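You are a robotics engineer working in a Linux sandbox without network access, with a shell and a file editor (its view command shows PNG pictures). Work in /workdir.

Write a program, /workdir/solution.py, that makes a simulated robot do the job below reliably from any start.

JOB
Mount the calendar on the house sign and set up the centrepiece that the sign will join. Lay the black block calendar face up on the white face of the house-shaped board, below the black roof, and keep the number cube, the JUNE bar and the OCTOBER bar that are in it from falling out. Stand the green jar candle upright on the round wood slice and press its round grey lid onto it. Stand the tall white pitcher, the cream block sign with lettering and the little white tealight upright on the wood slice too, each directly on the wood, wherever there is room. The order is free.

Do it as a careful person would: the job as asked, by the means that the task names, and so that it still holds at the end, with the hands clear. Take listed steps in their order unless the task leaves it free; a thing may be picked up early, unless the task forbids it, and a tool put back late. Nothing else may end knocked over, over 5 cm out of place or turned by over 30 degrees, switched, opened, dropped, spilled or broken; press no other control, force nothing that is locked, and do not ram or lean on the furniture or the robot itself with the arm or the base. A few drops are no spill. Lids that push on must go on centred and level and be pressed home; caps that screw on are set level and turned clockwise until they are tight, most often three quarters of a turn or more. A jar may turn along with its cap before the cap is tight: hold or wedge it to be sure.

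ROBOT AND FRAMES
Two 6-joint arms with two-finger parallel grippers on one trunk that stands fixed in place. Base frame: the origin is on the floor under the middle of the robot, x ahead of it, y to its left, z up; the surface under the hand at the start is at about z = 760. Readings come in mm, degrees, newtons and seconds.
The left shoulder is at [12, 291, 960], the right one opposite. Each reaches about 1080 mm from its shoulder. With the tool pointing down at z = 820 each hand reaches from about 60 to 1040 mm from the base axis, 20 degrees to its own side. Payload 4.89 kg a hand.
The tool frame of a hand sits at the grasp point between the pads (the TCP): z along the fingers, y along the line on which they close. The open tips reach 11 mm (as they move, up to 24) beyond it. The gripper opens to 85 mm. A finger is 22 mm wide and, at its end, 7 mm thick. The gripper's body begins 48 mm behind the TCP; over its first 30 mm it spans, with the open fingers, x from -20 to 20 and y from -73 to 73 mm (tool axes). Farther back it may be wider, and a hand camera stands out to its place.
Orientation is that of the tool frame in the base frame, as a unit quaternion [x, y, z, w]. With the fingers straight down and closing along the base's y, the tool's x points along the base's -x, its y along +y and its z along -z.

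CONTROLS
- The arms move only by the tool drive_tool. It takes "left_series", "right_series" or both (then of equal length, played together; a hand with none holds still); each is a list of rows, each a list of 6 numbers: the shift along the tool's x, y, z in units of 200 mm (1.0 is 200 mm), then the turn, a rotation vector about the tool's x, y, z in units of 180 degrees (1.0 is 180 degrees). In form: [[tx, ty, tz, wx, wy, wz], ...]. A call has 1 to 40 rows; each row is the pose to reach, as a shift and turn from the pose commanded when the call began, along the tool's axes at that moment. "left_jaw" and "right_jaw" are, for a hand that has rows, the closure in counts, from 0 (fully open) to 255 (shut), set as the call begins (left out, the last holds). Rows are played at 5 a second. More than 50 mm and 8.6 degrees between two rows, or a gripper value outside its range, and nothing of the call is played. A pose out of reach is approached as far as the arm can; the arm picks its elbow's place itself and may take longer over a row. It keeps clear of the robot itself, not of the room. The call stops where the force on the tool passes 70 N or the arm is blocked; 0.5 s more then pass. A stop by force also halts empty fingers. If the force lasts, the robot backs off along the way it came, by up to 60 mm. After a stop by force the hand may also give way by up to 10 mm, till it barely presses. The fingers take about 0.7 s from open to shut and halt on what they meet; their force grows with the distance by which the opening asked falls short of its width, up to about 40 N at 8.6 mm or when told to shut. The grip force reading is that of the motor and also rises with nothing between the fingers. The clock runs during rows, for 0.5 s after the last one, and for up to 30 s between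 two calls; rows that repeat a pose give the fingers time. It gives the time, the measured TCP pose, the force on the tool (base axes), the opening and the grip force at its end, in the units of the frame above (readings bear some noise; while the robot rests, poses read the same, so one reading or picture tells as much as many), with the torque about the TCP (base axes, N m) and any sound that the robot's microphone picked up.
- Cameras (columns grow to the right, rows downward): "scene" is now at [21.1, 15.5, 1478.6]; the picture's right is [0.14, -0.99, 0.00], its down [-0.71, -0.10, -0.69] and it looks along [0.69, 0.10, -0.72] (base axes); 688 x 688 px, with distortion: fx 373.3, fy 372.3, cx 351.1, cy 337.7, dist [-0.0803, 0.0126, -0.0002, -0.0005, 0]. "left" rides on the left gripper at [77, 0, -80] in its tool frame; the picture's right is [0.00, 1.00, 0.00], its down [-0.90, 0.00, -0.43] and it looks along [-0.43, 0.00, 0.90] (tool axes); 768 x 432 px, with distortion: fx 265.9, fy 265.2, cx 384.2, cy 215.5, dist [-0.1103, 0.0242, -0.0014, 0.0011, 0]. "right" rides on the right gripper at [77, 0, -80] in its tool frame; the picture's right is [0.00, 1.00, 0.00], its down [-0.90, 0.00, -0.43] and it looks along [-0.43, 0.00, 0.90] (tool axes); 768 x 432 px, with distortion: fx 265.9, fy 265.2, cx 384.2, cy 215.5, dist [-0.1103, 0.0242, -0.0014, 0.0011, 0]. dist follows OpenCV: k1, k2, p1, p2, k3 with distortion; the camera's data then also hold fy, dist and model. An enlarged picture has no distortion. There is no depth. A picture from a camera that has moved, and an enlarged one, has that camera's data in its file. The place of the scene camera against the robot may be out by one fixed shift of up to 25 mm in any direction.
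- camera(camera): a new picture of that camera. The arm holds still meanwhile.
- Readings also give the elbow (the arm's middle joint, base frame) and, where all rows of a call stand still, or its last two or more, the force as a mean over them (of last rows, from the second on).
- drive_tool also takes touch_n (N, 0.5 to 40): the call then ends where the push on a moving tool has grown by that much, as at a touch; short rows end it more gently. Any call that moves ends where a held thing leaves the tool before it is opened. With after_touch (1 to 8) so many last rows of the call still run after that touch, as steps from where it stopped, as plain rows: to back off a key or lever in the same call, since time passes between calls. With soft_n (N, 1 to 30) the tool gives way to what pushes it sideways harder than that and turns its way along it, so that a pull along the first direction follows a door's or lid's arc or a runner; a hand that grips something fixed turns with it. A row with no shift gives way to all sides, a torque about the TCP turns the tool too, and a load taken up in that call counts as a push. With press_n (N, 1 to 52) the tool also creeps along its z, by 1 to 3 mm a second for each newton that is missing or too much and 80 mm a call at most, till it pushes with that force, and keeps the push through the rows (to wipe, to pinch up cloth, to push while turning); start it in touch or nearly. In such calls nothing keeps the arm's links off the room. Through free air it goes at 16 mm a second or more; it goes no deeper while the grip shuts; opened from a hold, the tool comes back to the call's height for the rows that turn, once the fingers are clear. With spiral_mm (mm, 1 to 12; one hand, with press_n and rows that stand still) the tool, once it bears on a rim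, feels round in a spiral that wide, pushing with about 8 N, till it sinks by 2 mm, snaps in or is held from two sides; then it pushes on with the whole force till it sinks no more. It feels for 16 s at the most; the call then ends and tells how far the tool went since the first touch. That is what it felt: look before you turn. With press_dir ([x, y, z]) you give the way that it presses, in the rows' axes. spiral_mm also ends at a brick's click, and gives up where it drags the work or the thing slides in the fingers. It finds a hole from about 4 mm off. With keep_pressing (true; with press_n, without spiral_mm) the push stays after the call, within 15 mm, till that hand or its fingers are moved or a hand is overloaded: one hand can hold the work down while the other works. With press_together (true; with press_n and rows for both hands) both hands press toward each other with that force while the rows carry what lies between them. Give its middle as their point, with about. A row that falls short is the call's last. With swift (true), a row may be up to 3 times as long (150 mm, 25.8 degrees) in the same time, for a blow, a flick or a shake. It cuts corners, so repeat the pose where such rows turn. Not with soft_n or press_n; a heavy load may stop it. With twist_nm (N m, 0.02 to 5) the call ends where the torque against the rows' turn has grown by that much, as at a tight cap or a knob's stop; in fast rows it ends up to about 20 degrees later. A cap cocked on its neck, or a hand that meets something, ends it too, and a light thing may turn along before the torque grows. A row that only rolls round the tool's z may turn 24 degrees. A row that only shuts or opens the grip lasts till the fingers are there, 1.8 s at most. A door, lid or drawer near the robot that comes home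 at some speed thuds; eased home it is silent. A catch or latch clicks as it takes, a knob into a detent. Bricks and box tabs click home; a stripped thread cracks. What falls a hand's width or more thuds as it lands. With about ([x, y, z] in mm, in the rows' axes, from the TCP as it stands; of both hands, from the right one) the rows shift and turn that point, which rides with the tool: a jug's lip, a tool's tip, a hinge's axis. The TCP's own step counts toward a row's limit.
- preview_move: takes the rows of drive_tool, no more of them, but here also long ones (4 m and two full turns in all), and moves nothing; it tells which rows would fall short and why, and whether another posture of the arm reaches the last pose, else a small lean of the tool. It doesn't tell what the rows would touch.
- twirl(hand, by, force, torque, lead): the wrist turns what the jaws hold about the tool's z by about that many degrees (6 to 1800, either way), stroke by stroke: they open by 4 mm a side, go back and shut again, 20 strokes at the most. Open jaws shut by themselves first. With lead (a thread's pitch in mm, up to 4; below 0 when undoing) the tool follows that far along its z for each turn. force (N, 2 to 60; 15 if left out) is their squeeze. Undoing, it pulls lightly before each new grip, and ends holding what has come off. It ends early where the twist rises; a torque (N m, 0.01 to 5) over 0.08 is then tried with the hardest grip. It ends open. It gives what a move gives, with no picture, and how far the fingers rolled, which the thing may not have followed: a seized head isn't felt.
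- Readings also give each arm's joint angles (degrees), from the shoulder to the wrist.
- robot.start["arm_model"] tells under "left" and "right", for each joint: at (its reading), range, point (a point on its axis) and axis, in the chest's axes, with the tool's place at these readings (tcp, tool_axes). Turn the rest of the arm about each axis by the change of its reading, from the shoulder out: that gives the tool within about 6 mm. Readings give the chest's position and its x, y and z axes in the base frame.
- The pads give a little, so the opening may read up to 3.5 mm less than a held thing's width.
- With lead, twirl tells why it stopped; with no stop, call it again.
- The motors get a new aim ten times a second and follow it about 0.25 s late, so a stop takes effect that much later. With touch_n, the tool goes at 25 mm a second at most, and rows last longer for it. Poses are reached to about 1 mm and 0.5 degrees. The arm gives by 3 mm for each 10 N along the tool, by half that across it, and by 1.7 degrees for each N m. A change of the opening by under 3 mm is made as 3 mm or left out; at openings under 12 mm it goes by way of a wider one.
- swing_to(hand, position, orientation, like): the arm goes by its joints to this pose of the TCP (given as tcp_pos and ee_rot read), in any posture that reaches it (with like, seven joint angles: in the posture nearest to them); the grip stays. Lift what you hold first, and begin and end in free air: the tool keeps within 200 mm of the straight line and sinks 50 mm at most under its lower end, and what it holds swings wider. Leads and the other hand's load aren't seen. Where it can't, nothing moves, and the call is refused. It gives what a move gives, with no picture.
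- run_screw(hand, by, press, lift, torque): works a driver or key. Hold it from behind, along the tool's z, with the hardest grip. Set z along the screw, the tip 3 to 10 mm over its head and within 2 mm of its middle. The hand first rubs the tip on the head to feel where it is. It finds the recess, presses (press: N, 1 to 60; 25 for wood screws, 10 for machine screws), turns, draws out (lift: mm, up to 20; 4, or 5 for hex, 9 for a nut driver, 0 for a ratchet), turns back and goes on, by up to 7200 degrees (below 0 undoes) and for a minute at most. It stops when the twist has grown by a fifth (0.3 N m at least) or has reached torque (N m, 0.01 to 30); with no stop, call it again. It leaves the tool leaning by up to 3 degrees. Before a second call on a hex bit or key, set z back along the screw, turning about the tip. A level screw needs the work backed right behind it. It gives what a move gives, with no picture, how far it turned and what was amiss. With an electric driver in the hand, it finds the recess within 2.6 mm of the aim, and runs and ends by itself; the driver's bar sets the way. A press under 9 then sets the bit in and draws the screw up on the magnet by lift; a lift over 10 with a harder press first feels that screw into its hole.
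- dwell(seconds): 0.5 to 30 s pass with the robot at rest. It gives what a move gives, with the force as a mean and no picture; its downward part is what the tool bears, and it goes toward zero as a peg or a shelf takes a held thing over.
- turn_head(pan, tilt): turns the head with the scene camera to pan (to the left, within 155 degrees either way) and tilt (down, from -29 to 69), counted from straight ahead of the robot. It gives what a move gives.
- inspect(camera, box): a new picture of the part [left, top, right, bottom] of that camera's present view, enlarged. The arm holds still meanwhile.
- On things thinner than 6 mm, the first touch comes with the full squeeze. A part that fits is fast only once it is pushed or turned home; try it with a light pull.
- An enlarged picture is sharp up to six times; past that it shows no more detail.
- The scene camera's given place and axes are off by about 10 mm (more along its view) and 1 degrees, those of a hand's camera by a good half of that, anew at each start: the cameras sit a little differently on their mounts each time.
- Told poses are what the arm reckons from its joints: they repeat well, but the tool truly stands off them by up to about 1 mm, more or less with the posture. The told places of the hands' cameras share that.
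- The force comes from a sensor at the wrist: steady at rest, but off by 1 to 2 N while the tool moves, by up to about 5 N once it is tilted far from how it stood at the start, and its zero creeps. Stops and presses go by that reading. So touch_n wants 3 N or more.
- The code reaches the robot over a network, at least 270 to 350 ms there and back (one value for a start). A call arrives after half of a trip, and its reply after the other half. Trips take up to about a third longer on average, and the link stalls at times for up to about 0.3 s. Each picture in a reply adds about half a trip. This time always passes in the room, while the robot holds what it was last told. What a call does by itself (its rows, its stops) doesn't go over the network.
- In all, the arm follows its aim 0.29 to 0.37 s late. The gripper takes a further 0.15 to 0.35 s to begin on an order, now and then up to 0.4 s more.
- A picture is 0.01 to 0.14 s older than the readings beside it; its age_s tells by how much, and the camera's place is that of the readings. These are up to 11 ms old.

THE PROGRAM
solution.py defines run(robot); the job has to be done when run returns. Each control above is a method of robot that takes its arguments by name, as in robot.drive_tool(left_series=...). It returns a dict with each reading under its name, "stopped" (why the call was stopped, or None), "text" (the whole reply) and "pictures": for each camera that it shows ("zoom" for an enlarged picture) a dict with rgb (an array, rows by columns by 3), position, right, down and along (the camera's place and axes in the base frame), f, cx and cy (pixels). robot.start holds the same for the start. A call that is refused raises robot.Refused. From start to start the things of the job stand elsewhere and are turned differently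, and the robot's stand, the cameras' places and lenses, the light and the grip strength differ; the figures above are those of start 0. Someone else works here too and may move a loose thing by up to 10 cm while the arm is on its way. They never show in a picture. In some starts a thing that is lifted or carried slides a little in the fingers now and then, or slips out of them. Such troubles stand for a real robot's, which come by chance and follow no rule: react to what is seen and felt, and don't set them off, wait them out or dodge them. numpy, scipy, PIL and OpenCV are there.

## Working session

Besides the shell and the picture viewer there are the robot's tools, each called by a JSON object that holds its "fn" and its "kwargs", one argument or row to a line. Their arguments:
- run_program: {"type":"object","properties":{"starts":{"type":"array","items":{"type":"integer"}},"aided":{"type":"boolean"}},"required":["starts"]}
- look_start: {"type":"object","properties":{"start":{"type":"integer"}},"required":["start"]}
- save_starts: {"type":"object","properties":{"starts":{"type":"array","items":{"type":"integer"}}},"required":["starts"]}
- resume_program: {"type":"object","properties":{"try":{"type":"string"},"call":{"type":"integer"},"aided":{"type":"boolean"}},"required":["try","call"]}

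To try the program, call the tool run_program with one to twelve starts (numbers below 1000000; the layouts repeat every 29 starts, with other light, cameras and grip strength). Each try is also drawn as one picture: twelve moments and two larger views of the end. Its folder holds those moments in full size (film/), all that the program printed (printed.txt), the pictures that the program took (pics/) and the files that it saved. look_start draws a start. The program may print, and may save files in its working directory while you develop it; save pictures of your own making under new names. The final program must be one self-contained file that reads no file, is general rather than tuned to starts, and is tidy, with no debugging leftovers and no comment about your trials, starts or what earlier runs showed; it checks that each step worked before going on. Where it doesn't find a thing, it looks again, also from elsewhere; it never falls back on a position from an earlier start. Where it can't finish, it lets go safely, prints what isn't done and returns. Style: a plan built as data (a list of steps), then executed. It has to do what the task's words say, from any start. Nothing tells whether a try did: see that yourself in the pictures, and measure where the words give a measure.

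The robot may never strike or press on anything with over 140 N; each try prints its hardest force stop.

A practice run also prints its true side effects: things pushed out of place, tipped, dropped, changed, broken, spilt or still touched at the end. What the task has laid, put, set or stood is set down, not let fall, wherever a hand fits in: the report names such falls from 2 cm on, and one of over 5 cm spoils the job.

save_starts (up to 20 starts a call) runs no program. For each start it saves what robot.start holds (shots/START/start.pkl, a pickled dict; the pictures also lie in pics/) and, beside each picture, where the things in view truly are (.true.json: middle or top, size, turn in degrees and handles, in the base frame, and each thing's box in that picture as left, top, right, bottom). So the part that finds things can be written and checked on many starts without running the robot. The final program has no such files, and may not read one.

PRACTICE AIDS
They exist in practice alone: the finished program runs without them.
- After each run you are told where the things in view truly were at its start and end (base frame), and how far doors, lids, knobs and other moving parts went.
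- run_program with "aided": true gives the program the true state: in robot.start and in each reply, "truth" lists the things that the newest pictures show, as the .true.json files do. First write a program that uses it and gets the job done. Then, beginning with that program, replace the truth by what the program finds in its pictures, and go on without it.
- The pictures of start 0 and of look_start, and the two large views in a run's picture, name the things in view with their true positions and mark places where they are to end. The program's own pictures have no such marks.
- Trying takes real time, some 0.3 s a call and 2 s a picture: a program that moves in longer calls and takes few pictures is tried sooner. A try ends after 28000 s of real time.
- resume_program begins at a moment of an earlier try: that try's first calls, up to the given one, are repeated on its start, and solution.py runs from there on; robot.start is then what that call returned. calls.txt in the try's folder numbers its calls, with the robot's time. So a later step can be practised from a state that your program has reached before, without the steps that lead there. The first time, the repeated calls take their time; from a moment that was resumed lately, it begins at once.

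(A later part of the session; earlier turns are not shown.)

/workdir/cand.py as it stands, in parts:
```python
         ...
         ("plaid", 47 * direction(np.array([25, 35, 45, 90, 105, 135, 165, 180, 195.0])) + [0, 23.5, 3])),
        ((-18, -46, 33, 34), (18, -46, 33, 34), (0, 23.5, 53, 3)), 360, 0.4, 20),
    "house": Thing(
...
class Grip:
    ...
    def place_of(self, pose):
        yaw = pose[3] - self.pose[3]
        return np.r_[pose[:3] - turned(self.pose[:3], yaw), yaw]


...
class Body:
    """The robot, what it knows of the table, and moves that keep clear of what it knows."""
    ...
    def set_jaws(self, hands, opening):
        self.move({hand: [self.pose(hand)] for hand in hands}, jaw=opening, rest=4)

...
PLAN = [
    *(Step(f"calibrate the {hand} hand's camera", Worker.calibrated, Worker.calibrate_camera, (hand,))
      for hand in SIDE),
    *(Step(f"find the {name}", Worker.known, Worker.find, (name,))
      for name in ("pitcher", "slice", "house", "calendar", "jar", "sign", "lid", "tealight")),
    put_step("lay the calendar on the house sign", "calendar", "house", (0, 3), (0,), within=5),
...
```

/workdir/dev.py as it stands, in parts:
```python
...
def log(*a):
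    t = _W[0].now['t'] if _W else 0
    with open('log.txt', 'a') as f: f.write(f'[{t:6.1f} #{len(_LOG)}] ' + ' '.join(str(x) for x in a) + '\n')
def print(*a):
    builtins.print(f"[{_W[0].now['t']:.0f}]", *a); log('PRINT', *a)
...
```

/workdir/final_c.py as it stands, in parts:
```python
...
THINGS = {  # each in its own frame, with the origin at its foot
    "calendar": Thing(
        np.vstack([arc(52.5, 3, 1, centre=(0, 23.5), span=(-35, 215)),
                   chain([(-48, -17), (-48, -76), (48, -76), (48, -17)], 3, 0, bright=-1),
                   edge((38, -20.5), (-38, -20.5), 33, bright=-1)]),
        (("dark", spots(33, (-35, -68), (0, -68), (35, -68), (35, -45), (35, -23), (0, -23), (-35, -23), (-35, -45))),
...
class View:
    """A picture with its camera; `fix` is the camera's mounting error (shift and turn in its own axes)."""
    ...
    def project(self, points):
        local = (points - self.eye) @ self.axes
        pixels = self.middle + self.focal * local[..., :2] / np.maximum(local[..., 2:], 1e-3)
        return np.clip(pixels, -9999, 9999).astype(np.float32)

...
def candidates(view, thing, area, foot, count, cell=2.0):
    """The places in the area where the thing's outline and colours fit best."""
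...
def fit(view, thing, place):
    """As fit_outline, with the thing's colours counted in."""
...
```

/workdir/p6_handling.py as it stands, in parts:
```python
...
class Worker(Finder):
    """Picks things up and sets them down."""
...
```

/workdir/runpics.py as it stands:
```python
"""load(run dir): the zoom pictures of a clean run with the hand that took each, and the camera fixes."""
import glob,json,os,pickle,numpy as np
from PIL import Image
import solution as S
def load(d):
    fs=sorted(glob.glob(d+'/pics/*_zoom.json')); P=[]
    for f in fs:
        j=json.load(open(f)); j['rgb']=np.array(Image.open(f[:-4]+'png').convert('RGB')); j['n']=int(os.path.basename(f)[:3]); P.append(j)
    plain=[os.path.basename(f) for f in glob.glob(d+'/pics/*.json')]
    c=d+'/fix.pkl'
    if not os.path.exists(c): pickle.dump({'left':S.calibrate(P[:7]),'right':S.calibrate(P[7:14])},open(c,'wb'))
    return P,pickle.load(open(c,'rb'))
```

View /tmp/m.png

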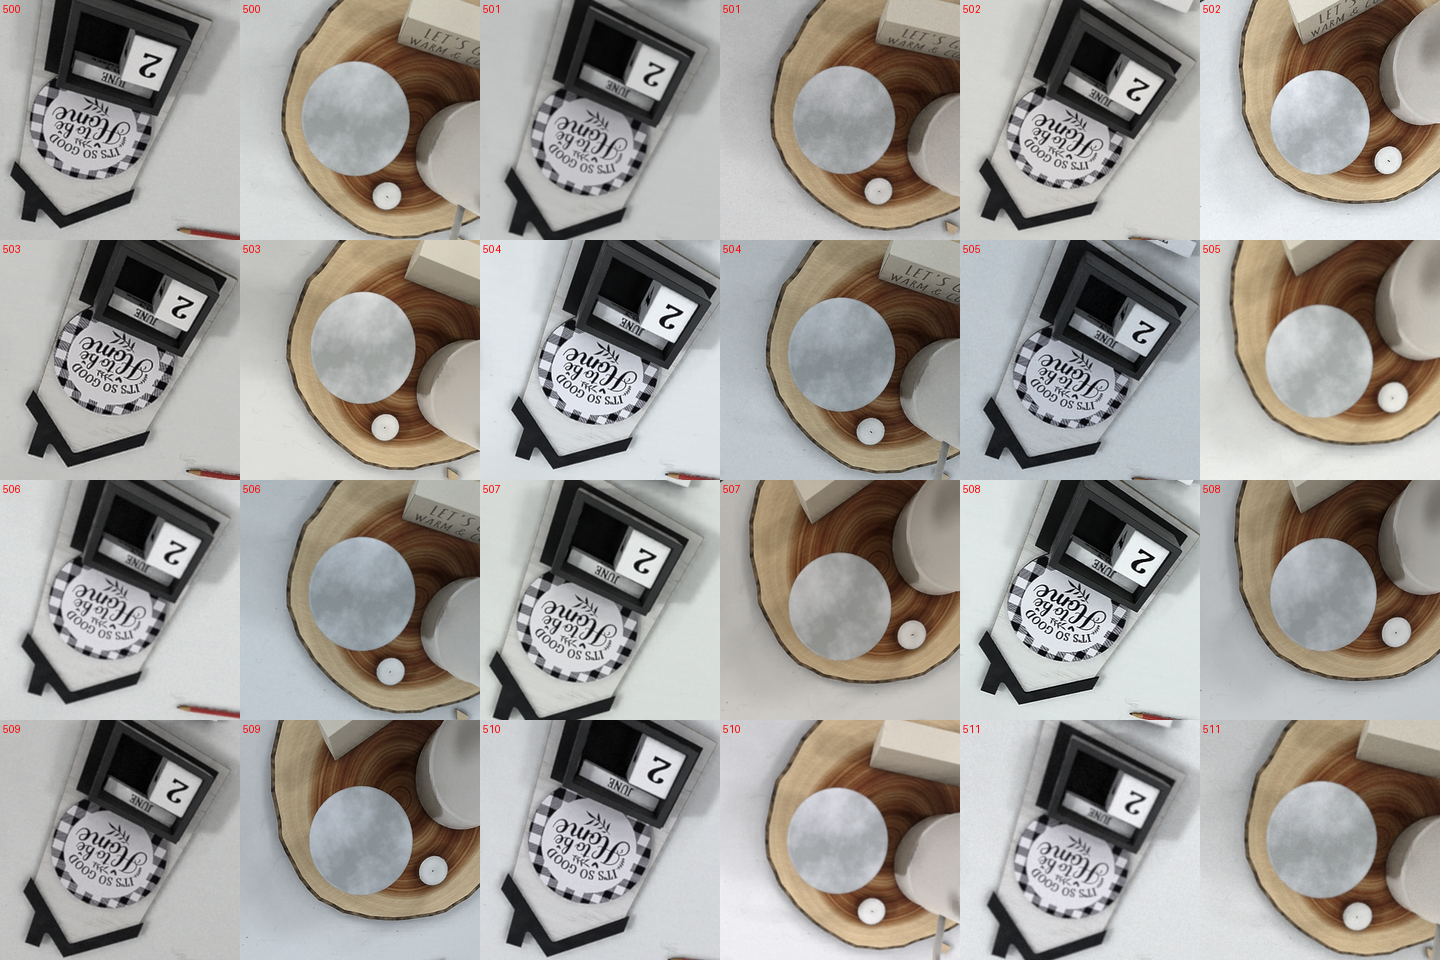

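View /workdir/runs/045_start500/film.png

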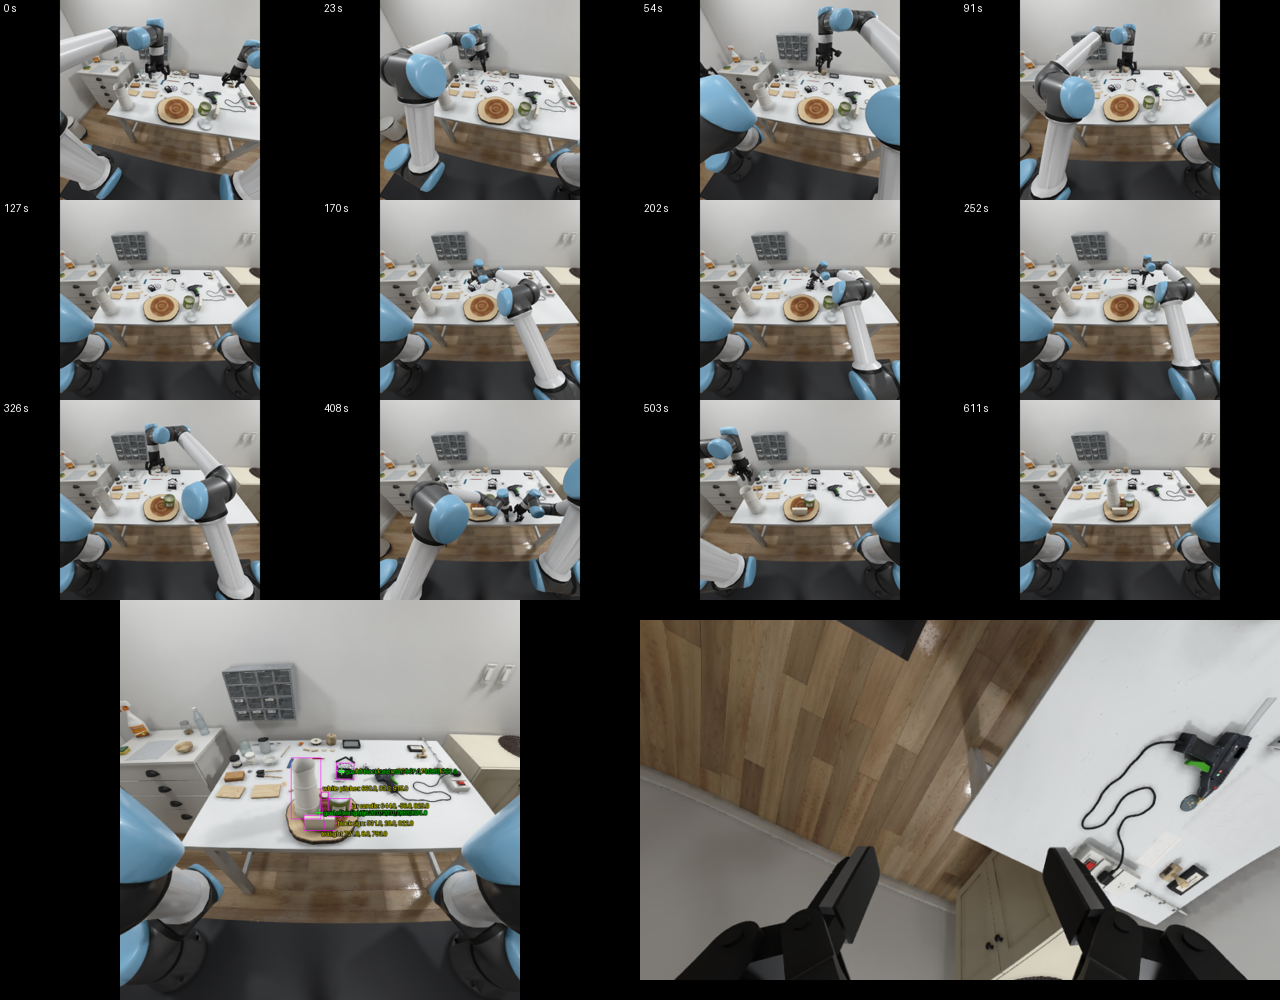

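```bash
cd /workdir && python - <<'EOF'
from runpics import *
np.set_printoptions(precision=1,suppress=True)
P,fix=load('runs/045_start500')
for p in P[17:]:
    if p['position'][0]<150: continue
    h='left' if p['position'][1]>150 else 'right'
    v=S.View(p,fix[h])
    px=v.project(np.array([965,-87,765.]))
    if not (0<px[0]<p['rgb'].shape[1] and 0<px[1]<p['rgb'].shape[0]): continue
    c=S.candidates(v,S.THINGS['house'],np.array([[900,-150],[1030,-30.]]),760.,2)
    r=max([S.fit(v,S.THINGS['house'],q) for _,q in c]+[(0,None)],key=lambda e:e[0])
    print(p['n'],np.array(p['position']),round(r[0],2),r[1])
EOF
sed -n 66,100p runs/045_start500/calls.txt | tr '\n' ';'
```

```text
58 [ 780.6 -141.2 1088.5] 0.96 [965.4 -86.5 760.  257.3]
62 [ 809.9  102.3 1065.2] 0.64 [970.2 -94.3 760.  258.1]
76 [ 844.3 -256.1 1024.9] 0.77 [964.8 -87.3 760.  256.8]
78 [ 782.6 -126.2 1089.7] 0.94 [965.1 -86.6 760.  257.3]
82 [ 846.   117.9 1040.8] 0.71 [969.4 -94.1 760.  258. ]
103 [ 783.3 -125.9 1089.4] 0.71 [ 965.8 -107.9  760.   263.8]
105 [ 839.7 -114.5 1023.9] 0.6 [ 966.  -108.2  760.   263.8]
108 [ 896.  -183.7  959.8] 0.66 [ 965.4 -108.5  760.   263.8]
119 [ 782.7 -143.  1090.2] 0.88 [ 966.4 -108.   760.   263.9]
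122 [ 841.1 -133.1 1023.9] 0.71 [ 965.3 -108.1  760.   263.8]
126 [ 845.4 -234.6 1022.1] 0.71 [ 966.4 -108.8  760.   263.8]
128 [ 913.2 -303.1  965.2] 0.12 [1026.5  -41.8  760.   153.6]
143 [ 721.3    8.4 1063.8] 0.1 [1027.8 -151.   760.    53.1]
271 [ 641.2   90.4 1305.6] 0.09 [ 948.7 -116.1  760.   250.9]
274 [ 783.5 -144.1 1090.7] 0.88 [ 966.6 -108.2  760.   263.8]
276 [ 839.8 -133.  1023.9] 0.72 [ 965.5 -108.   760.   263.8]
297 [ 642.1   87.9 1305.8] 0.09 [ 950.2 -117.4  760.   251.5]
66 169.8 s inspect;67 172.9 s drive_tool;68 174.2 s drive_tool;69 178.0 s drive_tool;70 180.5 s drive_tool;71 182.6 s drive_tool;72 187.6 s drive_tool;73 189.4 s drive_tool;74 191.3 s drive_tool;75 198.1 s drive_tool;76 200.1 s drive_tool;77 202.4 s drive_tool;78 204.5 s drive_tool;79 207.3 s drive_tool;80 207.7 s inspect;81 209.3 s drive_tool;82 209.7 s inspect;83 213.2 s drive_tool;84 213.6 s inspect;85 215.8 s drive_tool;86 219.6 s drive_tool;87 221.9 s drive_tool;88 224.0 s drive_tool;89 226.1 s drive_tool;90 229.1 s drive_tool;91 231.4 s drive_tool;92 233.3 s drive_tool;93 236.5 s drive_tool;94 236.8 s inspect;95 238.6 s drive_tool;96 238.9 s inspect;97 242.0 s drive_tool;98 242.3 s inspect;99 245.6 s drive_tool;100 246.0 s inspect;
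```

```bash
cd /workdir && cat > solution.py <<'EOF'
def run(robot):
    s = robot.start
    print({k: s[k] for k in s if k.startswith('right_') and 'joint' not in k}, s.get('stopped'))
    r = robot.camera(camera='right')
    print([{k: t.get(k) for k in ('name', 'centre', 'top', 'yaw', 'tilt', 'foot_top_z')} for t in r['truth'] if 'cal' in t['name'] or 'house' in t['name']])
EOF
```

```text
(no output)
```

{"fn": "resume_program", "kwargs": {
  "try": "045_start500",
  "call": 72,
  "aided": true
}}

```text
start 500: the program ran to its end; ended at 188 s after 1 calls; force stops 0; side effects: calendar is still touched; picture: runs/046_start500/film.png
truly, at the start (base frame, mm): block calendar middle [931.0, 99.0, 777.0], turned -142.0 degrees; house sign front top [965.0, -87.0, 765.0], turned -102.0 degrees; jar candle middle [650.0, -240.0, 804.0], turned -90.0 degrees; wood slice top [620.0, 20.0, 785.0], turned -90.0 degrees; white pitcher middle [594.0, 491.0, 890.0], turned -100.0 degrees; block sign middle [641.0, -347.0, 797.0], turned 161.0 degrees; tealight middle [935.0, -229.0, 768.0], turned 91.0 degrees; glue gun trigger middle [865.0, -378.0, 776.0], turned to -0.0 degrees (shut 0.0, open 17.0); glue gun middle [863.0, -389.0, 776.0], turned -67.0 degrees; candle lid middle [510.0, -240.0, 767.0], turned -90.0 degrees; loaded glue stick middle [884.0, -262.0, 776.0], slid to 0.0 (shut 0.0, open 126.0); glue gun cord middle [785.0, -559.0, 768.0]; wood slice middle [623.0, 20.0, 772.0], turned -90.0 degrees; drip tile middle [959.0, -452.0, 762.0], turned -67.0 degrees; wood offcut middle [769.0, 141.0, 764.0], turned -105.0 degrees
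truly, at the end (base frame, mm): block calendar middle [946.0, 19.0, 777.0], turned -128.0 degrees; house sign front top [967.0, -108.0, 765.0], turned -96.0 degrees; jar candle middle [650.0, -240.0, 804.0], turned -90.0 degrees; wood slice top [620.0, 20.0, 785.0], turned -90.0 degrees; white pitcher middle [594.0, 491.0, 890.0], turned -100.0 degrees; block sign middle [641.0, -347.0, 797.0], turned 161.0 degrees; tealight middle [935.0, -229.0, 768.0], turned 91.0 degrees; month bar middle [922.0, 41.0, 777.0], turned -130.0 degrees; low digit cube middle [917.0, 65.0, 777.0], turned -127.0 degrees; month bar middle [869.0, -68.0, 765.0], turned 87.0 degrees; wood offcut middle [769.0, 141.0, 764.0], turned -105.0 degrees; house sign middle [1005.0, -113.0, 764.0], turned -96.0 degrees; wood offcut middle [795.0, 193.0, 764.0], turned -50.0 degrees; pencil middle [1100.0, 100.0, 764.0], turned -90.0 degrees; plastic scraper middle [1055.0, 235.0, 762.0], turned -6.0 degrees; wood slice middle [623.0, 20.0, 772.0], turned -90.0 degrees
truly, parts that move: glue gun trigger turns from 0 (shut) to 17 (open) degrees: -0 at the start, -0 to -0 on the way, -0 at the end; loaded glue stick slides from 0 (shut) to 126 (open) mm: 0 at the start, 0 to 0 on the way, 0 at the end; outlet switch turns from -9 (shut) to 9 (open) degrees: 9 at the start, 9 to 9 on the way, 9 at the end
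{'right_tcp_pos': [908.1, 45.3, 812.6], 'right_ee_rot': [-0.434, 0.874, 0.097, 0.196], 'right_contact_force': [-0.8, -1.5, 0.6], 'right_wrist_torque': [0.15, -0.08, 0.03], 'right_gripper_width': 51.5, 'right_grasp_force': 28.4, 'right_elbow': [437.1, -296.0, 1113.0]} stopped in row 10 (right hand): the force on the tool changed by as much as was asked; the commanded pose now lies on the row's line, as far along as the tool got
[{'name': 'block calendar', 'centre': [946.0, 19.0, 777.0], 'top': None, 'yaw': -128.0, 'tilt': 0, 'foot_top_z': [760.0, 794.0]}, {'name': 'house sign front', 'centre': None, 'top': [967.0, -108.0, 765.0], 'yaw': -96.0, 'tilt': None, 'foot_top_z': None}, {'name': 'house sign', 'centre': [1005.0, -113.0, 764.0], 'top': None, 'yaw': -96.0, 'tilt': 0, 'foot_top_z': [760.0, 768.0]}]
```

{"fn": "resume_program", "kwargs": {
  "try": "045_start500",
  "call": 75,
  "aided": true
}}

```text
start 500: the program ran to its end; ended at 199 s after 1 calls; force stops 0; side effects: calendar is still touched; picture: runs/047_start500/film.png
truly, at the start (base frame, mm): block calendar middle [931.0, 99.0, 777.0], turned -142.0 degrees; house sign front top [965.0, -87.0, 765.0], turned -102.0 degrees; jar candle middle [650.0, -240.0, 804.0], turned -90.0 degrees; wood slice top [620.0, 20.0, 785.0], turned -90.0 degrees; white pitcher middle [594.0, 491.0, 890.0], turned -100.0 degrees; block sign middle [641.0, -347.0, 797.0], turned 161.0 degrees; tealight middle [935.0, -229.0, 768.0], turned 91.0 degrees; glue gun trigger middle [865.0, -378.0, 776.0], turned to -0.0 degrees (shut 0.0, open 17.0); glue gun middle [863.0, -389.0, 776.0], turned -67.0 degrees; candle lid middle [510.0, -240.0, 767.0], turned -90.0 degrees; loaded glue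 stick middle [884.0, -262.0, 776.0], slid to 0.0 (shut 0.0, open 126.0); glue gun cord middle [785.0, -559.0, 768.0]; wood slice middle [623.0, 20.0, 772.0], turned -90.0 degrees; drip tile middle [959.0, -452.0, 762.0], turned -67.0 degrees; wood offcut middle [769.0, 141.0, 764.0], turned -105.0 degrees
truly, at the end (base frame, mm): block calendar middle [966.0, -90.0, 788.0], turned -103.0 degrees; house sign front top [967.0, -108.0, 765.0], turned -96.0 degrees; jar candle middle [650.0, -240.0, 804.0], turned -90.0 degrees; wood slice top [620.0, 20.0, 785.0], turned -90.0 degrees; white pitcher middle [594.0, 491.0, 890.0], turned -100.0 degrees; block sign middle [641.0, -347.0, 797.0], turned 161.0 degrees; tealight middle [935.0, -229.0, 768.0], turned 91.0 degrees; month bar middle [936.0, -80.0, 789.0], turned -105.0 degrees; low digit cube middle [921.0, -60.0, 789.0], turned -103.0 degrees; month bar middle [869.0, -68.0, 765.0], turned 87.0 degrees; house sign middle [1005.0, -113.0, 764.0], turned -96.0 degrees; high digit cube middle [1000.0, -240.0, 774.0], turned -90.0 degrees; pencil middle [1100.0, 100.0, 764.0], turned -90.0 degrees; glue gun middle [863.0, -389.0, 776.0], turned -67.0 degrees; wood offcut middle [769.0, 141.0, 764.0], turned -105.0 degrees; wooden heart middle [1200.0, -41.0, 762.0], turned -78.0 degrees
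truly, parts that move: glue gun trigger turns from 0 (shut) to 17 (open) degrees: -0 at the start, -0 to -0 on the way, -0 at the end; loaded glue stick slides from 0 (shut) to 126 (open) mm: 0 at the start, 0 to 0 on the way, 0 at the end
{'right_tcp_pos': [921.3, -81.6, 824.1], 'right_ee_rot': [-0.609, 0.763, 0.135, 0.169], 'right_contact_force': [-1.0, -0.6, 0.4], 'right_wrist_torque': [-0.02, -0.11, -0.07], 'right_gripper_width': 51.5, 'right_grasp_force': 28.4, 'right_elbow': [443.1, -366.0, 1137.0]} None
[{'name': 'block calendar', 'centre': [966.0, -90.0, 788.0], 'top': None, 'yaw': -103.0, 'tilt': 0, 'foot_top_z': [771.0, 805.0]}, {'name': 'house sign front', 'centre': None, 'top': [967.0, -108.0, 765.0], 'yaw': -96.0, 'tilt': None, 'foot_top_z': None}, {'name': 'house sign', 'centre': [1005.0, -113.0, 764.0], 'top': None, 'yaw': -96.0, 'tilt': 0, 'foot_top_z': [760.0, 768.0]}]
```

```bash
cd /workdir && cp final_c.py solution.py
```

```text
(no output)
```

```bash
cd /workdir && sed -i 's/(0, 23.5, 53, 3)), 360, 0.4, 20),/(0, 23.5, 53, 3)), 360, 0.4, 33),/' p2_things.py && grep -n "0.4, 33" p2_things.py && cat > exp6.py <<'EOF'

# ======== experiment: let the calendar slip out twice on its way; only the calendar step
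_n = [0]; _cur = []
_tr = Worker.transfer
def _transfer(s, name, hand, grip, pick, route):
    _cur[:] = [name, grip]; return _tr(s, name, hand, grip, pick, route)
Worker.transfer = _transfer
_dr = Body.drive
def _drive(s, paths, **k):
    if k.get('touch_n') == 3.5 and _cur[0] == 'calendar' and _n[0] < 3:
        name, grip = _cur; (hand, path), = paths.items()
        _n[0] += 1; n = int(len(path) * [0.3, 0.4, 0.6][_n[0] - 1])
        _dr(s, {hand: path[:n + 1]}, **k); log('EMULATE', name, grip.place_of(path[n]))
        s.set_jaws([hand], grip.width + 5)
        return 'emulated'
    return _dr(s, paths, **k)
Body.drive = _drive
del PLAN[11:]
EOF
./build.sh dev.py exp6.py && python -c "import solution; print(solution.PLAN[-1].what)"; cat p1_geometry.py p2_things.py p3_vision.py p4_motion.py p5_finding.py p6_handling.py p7_plan.py > cand.py; python fuzz.py cand 2
```

```text
60:        ((-18, -46, 33, 34), (18, -46, 33, 34), (0, 23.5, 53, 3)), 360, 0.4, 33),
lay the calendar on the house sign
58 runs 0 odd 0 failed
```

{"fn": "run_program", "kwargs": {
  "starts": [500,503,506,508,509,511]
}}

```text
start 500: the program ran to its end; ended at 337 s after 143 calls; force stops 0; side effects: none; picture: runs/048_start500/film.png
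truly, at the start (base frame, mm): block calendar middle [931.0, 99.0, 777.0], turned -142.0 degrees; house sign front top [965.0, -87.0, 765.0], turned -102.0 degrees; jar candle middle [650.0, -240.0, 804.0], turned -90.0 degrees; wood slice top [620.0, 20.0, 785.0], turned -90.0 degrees; white pitcher middle [594.0, 491.0, 890.0], turned -100.0 degrees; block sign middle [641.0, -347.0, 797.0], turned 161.0 degrees; tealight middle [935.0, -229.0, 768.0], turned 91.0 degrees; glue gun trigger middle [865.0, -378.0, 776.0], turned to -0.0 degrees (shut 0.0, open 17.0); glue gun middle [863.0, -389.0, 776.0], turned -67.0 degrees; candle lid middle [510.0, -240.0, 767.0], turned -90.0 degrees; loaded glue stick middle [884.0, -262.0, 776.0], slid to 0.0 (shut 0.0, open 126.0); glue gun cord middle [785.0, -559.0, 768.0]; wood slice middle [623.0, 20.0, 772.0], turned -90.0 degrees; drip tile middle [959.0, -452.0, 762.0], turned -67.0 degrees; wood offcut middle [769.0, 141.0, 764.0], turned -105.0 degrees
truly, at the end (base frame, mm): block calendar middle [966.0, -87.0, 782.0], turned -103.0 degrees; house sign front top [965.0, -87.0, 765.0], turned -102.0 degrees; jar candle middle [650.0, -240.0, 804.0], turned -90.0 degrees; wood slice top [620.0, 20.0, 785.0], turned -90.0 degrees; white pitcher middle [594.0, 491.0, 890.0], turned -100.0 degrees; block sign middle [641.0, -347.0, 797.0], turned 161.0 degrees; tealight middle [935.0, -229.0, 768.0], turned 91.0 degrees
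truly, parts that move: glue gun trigger turns from 0 (shut) to 17 (open) degrees: -0 at the start, -0 to -0 on the way, -0 at the end; loaded glue stick slides from 0 (shut) to 126 (open) mm: 0 at the start, 0 to 0 on the way, 0 at the end; feed carriage slides from 0 (shut) to 5 (open) mm: -0 at the start, -0 to -0 on the way, -0 at the end; outlet switch turns from -9 (shut) to 9 (open) degrees: 9 at the start, 9 to 9 on the way, 9 at the end
[195] lay the calendar on the house sign: the calendar has slipped
[221] lay the calendar on the house sign: the calendar has slipped
[256] lay the calendar on the house sign: the calendar has slipped
[288] lay the calendar on the house sign: the calendar has slipped
[337] All done.

start 503: the program ran to its end; ended at 345 s after 140 calls; force stops 0; side effects: none; picture: runs/048_start503/film.png
truly, at the start (base frame, mm): block calendar middle [966.0, 121.0, 777.0], turned -84.0 degrees; house sign front top [1015.0, -87.0, 765.0], turned -102.0 degrees; jar candle middle [700.0, -240.0, 804.0], turned -90.0 degrees; wood slice top [670.0, 20.0, 785.0], turned -90.0 degrees; white pitcher middle [556.0, 527.0, 890.0], turned -20.0 degrees; block sign middle [659.0, -481.0, 797.0], turned -68.0 degrees; tealight middle [887.0, -206.0, 768.0], turned -99.0 degrees; wood offcut middle [819.0, 141.0, 764.0], turned -105.0 degrees; wood offcut middle [845.0, 193.0, 764.0], turned -50.0 degrees; blank plaque middle [835.0, 330.0, 766.0], turned -86.0 degrees; wood slice middle [673.0, 20.0, 772.0], turned -90.0 degrees; candle lid middle [560.0, -240.0, 767.0], turned -90.0 degrees; low digit cube middle [911.0, 134.0, 777.0], turned -84.0 degrees; month bar middle [933.0, 120.0, 777.0], turned -86.0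 degrees; month bar middle [934.0, 119.0, 768.0], turned -85.0 degrees; foam brush middle [966.0, 345.0, 766.0], turned 82.0 degrees
truly, at the end (base frame, mm): block calendar middle [1016.0, -87.0, 782.0], turned -102.0 degrees; house sign front top [1015.0, -87.0, 765.0], turned -102.0 degrees; jar candle middle [700.0, -240.0, 804.0], turned -90.0 degrees; wood slice top [670.0, 20.0, 785.0], turned -90.0 degrees; white pitcher middle [556.0, 527.0, 890.0], turned -20.0 degrees; block sign middle [659.0, -481.0, 797.0], turned -68.0 degrees; tealight middle [887.0, -206.0, 768.0], turned -99.0 degrees
truly, parts that move: loaded glue stick slides from 0 (shut) to 126 (open) mm: 0 at the start, 0 to 0 on the way, 0 at the end; glue gun trigger turns from 0 (shut) to 17 (open) degrees: -0 at the start, -0 to -0 on the way, -0 at the end; feed carriage slides from 0 (shut) to 5 (open) mm: -0 at the start, -0 to -0 on the way, -0 at the end; outlet switch turns from -9 (shut) to 9 (open) degrees: 9 at the start, 9 to 9 on the way, 9 at the end
[206] lay the calendar on the house sign: the calendar has slipped
[259] lay the calendar on the house sign: the calendar has slipped
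[295] lay the calendar on the house sign: the calendar has slipped
[345] All done.

start 506: the program ran to its end; ended at 530 s after 216 calls; force stops 0; side effects: none; picture: runs/048_start506/film.png
truly, at the start (base frame, mm): block calendar middle [919.0, 73.0, 777.0], turned 104.0 degrees; house sign front top [965.0, -87.0, 765.0], turned -102.0 degrees; jar candle middle [650.0, -240.0, 804.0], turned -90.0 degrees; wood slice top [620.0, 20.0, 785.0], turned -90.0 degrees; white pitcher middle [593.0, 428.0, 890.0], turned -20.0 degrees; block sign middle [511.0, -356.0, 797.0], turned -24.0 degrees; tealight middle [833.0, -143.0, 768.0], turned -90.0 degrees; wood slice middle [623.0, 20.0, 772.0], turned -90.0 degrees; candle lid middle [510.0, -240.0, 767.0], turned -90.0 degrees; wood offcut middle [769.0, 141.0, 764.0], turned -105.0 degrees; wood offcut middle [795.0, 193.0, 764.0], turned -50.0 degrees; glue gun trigger middle [865.0, -378.0, 776.0], turned to -0.0 degrees (shut 0.0, open 17.0); glue gun cord middle [785.0, -559.0, 768.0]; blank plaque middle [785.0, 330.0, 766.0], turned -86.0 degrees
truly, at the end (base frame, mm): block calendar middle [847.0, 69.0, 790.0], turned 104.0 degrees; house sign front top [965.0, -87.0, 765.0], turned -102.0 degrees; jar candle middle [650.0, -240.0, 804.0], turned -90.0 degrees; wood slice top [620.0, 20.0, 785.0], turned -90.0 degrees; white pitcher middle [593.0, 428.0, 890.0], turned -20.0 degrees; block sign middle [511.0, -356.0, 797.0], turned -24.0 degrees; tealight middle [833.0, -143.0, 768.0], turned -90.0 degrees
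truly, parts that move: glue gun trigger turns from 0 (shut) to 17 (open) degrees: -0 at the start, -0 to -0 on the way, -0 at the end; loaded glue stick slides from 0 (shut) to 126 (open) mm: 0 at the start, 0 to 0 on the way, 0 at the end; feed carriage slides from 0 (shut) to 5 (open) mm: -0 at the start, -0 to -0 on the way, -0 at the end; outlet switch turns from -9 (shut) to 9 (open) degrees: 9 at the start, 9 to 9 on the way, 9 at the end; ink pad lid turns from 0 (shut) to 175 (open) degrees: -0 at the start, -0 to -0 on the way, -0 at the end
[179] lay the calendar on the house sign: the calendar has slipped
[347] lay the calendar on the house sign: the calendar is not to be seen
[525] lay the calendar on the house sign: the calendar is not to be seen
[530] Not done: lay the calendar on the house sign

start 508: the program ran to its end; ended at 334 s after 137 calls; force stops 0; side effects: none; picture: runs/048_start508/film.png
truly, at the start (base frame, mm): block calendar middle [896.0, 151.0, 777.0], turned 94.0 degrees; house sign front top [915.0, -37.0, 765.0], turned -102.0 degrees; jar candle middle [584.0, -201.0, 804.0], turned 95.0 degrees; wood slice top [570.0, 70.0, 785.0], turned -90.0 degrees; white pitcher middle [554.0, 513.0, 890.0], turned 82.0 degrees; block sign middle [547.0, -500.0, 797.0], turned -163.0 degrees; tealight middle [776.0, -38.0, 768.0], turned -112.0 degrees; wood slice middle [573.0, 70.0, 772.0], turned -90.0 degrees; glue gun trigger middle [816.0, -328.0, 776.0], turned to -0.0 degrees (shut 0.0, open 17.0); glue gun cord middle [735.0, -509.0, 768.0]; glue gun middle [813.0, -339.0, 776.0], turned -67.0 degrees; candle lid middle [460.0, -190.0, 767.0], turned -90.0 degrees; loaded glue stick middle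 [834.0, -211.0, 776.0], slid to 0.0 (shut 0.0, open 126.0); wood offcut middle [719.0, 192.0, 764.0], turned -105.0 degrees; wood offcut middle [745.0, 243.0, 764.0], turned -50.0 degrees; drip tile middle [910.0, -402.0, 762.0], turned -67.0 degrees
truly, at the end (base frame, mm): block calendar middle [918.0, -37.0, 782.0], turned -103.0 degrees; house sign front top [917.0, -36.0, 765.0], turned -103.0 degrees; jar candle middle [584.0, -201.0, 804.0], turned 95.0 degrees; wood slice top [570.0, 70.0, 785.0], turned -90.0 degrees; white pitcher middle [554.0, 513.0, 890.0], turned 82.0 degrees; block sign middle [547.0, -500.0, 797.0], turned -163.0 degrees; tealight middle [776.0, -38.0, 768.0], turned -112.0 degrees
truly, parts that move: glue gun trigger turns from 0 (shut) to 17 (open) degrees: -0 at the start, -0 to -0 on the way, -0 at the end; loaded glue stick slides from 0 (shut) to 126 (open) mm: 0 at the start, 0 to 0 on the way, 0 at the end; feed carriage slides from 0 (shut) to 5 (open) mm: -0 at the start, -0 to -0 on the way, -0 at the end; outlet switch turns from -9 (shut) to 9 (open) degrees: 9 at the start, 9 to 9 on the way, 9 at the end
[170] lay the calendar on the house sign: the calendar has slipped
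[225] lay the calendar on the house sign: the calendar has slipped
[277] lay the calendar on the house sign: the calendar has slipped
[334] All done.

start 509: the program ran to its end; ended at 435 s after 166 calls; force stops 0; side effects: none; picture: runs/048_start509/film.png
truly, at the start (base frame, mm): block calendar middle [840.0, 86.0, 777.0], turned 85.0 degrees; house sign front top [915.0, -87.0, 765.0], turned -102.0 degrees; jar candle middle [583.0, -227.0, 804.0], turned -91.0 degrees; wood slice top [570.0, 20.0, 785.0], turned -90.0 degrees; white pitcher middle [466.0, 387.0, 890.0], turned -85.0 degrees; block sign middle [564.0, -405.0, 797.0], turned 48.0 degrees; tealight middle [779.0, -189.0, 768.0], turned 167.0 degrees; wood slice middle [573.0, 20.0, 772.0], turned -90.0 degrees; glue gun cord middle [735.0, -559.0, 768.0]; glue gun trigger middle [816.0, -378.0, 776.0], turned to -0.0 degrees (shut 0.0, open 17.0); candle lid middle [460.0, -240.0, 767.0], turned -90.0 degrees; wood offcut middle [719.0, 142.0, 764.0], turned -105.0 degrees; wood offcut middle [745.0, 193.0, 764.0], turned -50.0 degrees; glue gun middle [813.0, -389.0, 776.0], turned -67.0 degrees; blank plaque middle [735.0, 330.0, 766.0], turned -86.0 degrees; loaded glue stick middle [834.0, -261.0, 776.0], slid to 0.0 (shut 0.0, open 126.0)
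truly, at the end (base frame, mm): block calendar middle [918.0, -87.0, 782.0], turned -103.0 degrees; house sign front top [915.0, -86.0, 765.0], turned -102.0 degrees; jar candle middle [583.0, -227.0, 804.0], turned -91.0 degrees; wood slice top [570.0, 20.0, 785.0], turned -90.0 degrees; white pitcher middle [466.0, 387.0, 890.0], turned -85.0 degrees; block sign middle [564.0, -405.0, 797.0], turned 48.0 degrees; tealight middle [779.0, -189.0, 768.0], turned 167.0 degrees
truly, parts that move: glue gun trigger turns from 0 (shut) to 17 (open) degrees: -0 at the start, -0 to -0 on the way, -0 at the end; loaded glue stick slides from 0 (shut) to 126 (open) mm: 0 at the start, 0 to 0 on the way, 0 at the end; feed carriage slides from 0 (shut) to 5 (open) mm: -0 at the start, -0 to -0 on the way, -0 at the end; outlet switch turns from -9 (shut) to 9 (open) degrees: 9 at the start, 9 to 9 on the way, 9 at the end
[189] lay the calendar on the house sign: the calendar has slipped
[274] lay the calendar on the house sign: the calendar has slipped
[377] lay the calendar on the house sign: the calendar has slipped
[435] All done.

start 511: the program ran to its end; ended at 319 s after 123 calls; force stops 0; side effects: none; picture: runs/048_start511/film.png
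truly, at the start (base frame, mm): block calendar middle [943.0, 52.0, 777.0], turned 35.0 degrees; house sign front top [915.0, -137.0, 765.0], turned -102.0 degrees; jar candle middle [583.0, -359.0, 804.0], turned 86.0 degrees; wood slice top [570.0, -30.0, 785.0], turned -90.0 degrees; white pitcher middle [547.0, 337.0, 890.0], turned -96.0 degrees; block sign middle [576.0, -585.0, 797.0], turned -125.0 degrees; tealight middle [772.0, -241.0, 768.0], turned -27.0 degrees; wood slice middle [573.0, -30.0, 772.0], turned -90.0 degrees; glue gun cord middle [735.0, -609.0, 768.0]; wood offcut middle [719.0, 91.0, 764.0], turned -105.0 degrees; wood offcut middle [745.0, 143.0, 764.0], turned -50.0 degrees; glue gun trigger middle [815.0, -428.0, 776.0], turned to -0.0 degrees (shut 0.0, open 17.0); candle lid middle [460.0, -290.0, 767.0], turned -90.0 degrees; glue gun middle [813.0, -439.0, 776.0], turned -67.0 degrees; outlet switch middle [766.0, -796.0, 798.0], turned to 9.0 degrees (shut -9.0, open 9.0); blank plaque middle [735.0, 280.0, 766.0], turned -86.0 degrees
truly, at the end (base frame, mm): block calendar middle [919.0, -138.0, 782.0], turned -102.0 degrees; house sign front top [915.0, -137.0, 765.0], turned -102.0 degrees; jar candle middle [583.0, -359.0, 804.0], turned 86.0 degrees; wood slice top [570.0, -30.0, 785.0], turned -90.0 degrees; white pitcher middle [547.0, 337.0, 890.0], turned -96.0 degrees; block sign middle [576.0, -585.0, 797.0], turned -125.0 degrees; tealight middle [772.0, -241.0, 768.0], turned -27.0 degrees
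truly, parts that move: glue gun trigger turns from 0 (shut) to 17 (open) degrees: -0 at the start, -0 to -0 on the way, -0 at the end; outlet switch turns from -9 (shut) to 9 (open) degrees: 9 at the start, 9 to 9 on the way, 9 at the end; loaded glue stick slides from 0 (shut) to 126 (open) mm: 0 at the start, 0 to 0 on the way, 0 at the end; feed carriage slides from 0 (shut) to 5 (open) mm: -0 at the start, -0 to -0 on the way, -0 at the end
[184] lay the calendar on the house sign: the calendar has slipped
[318] All done.
```

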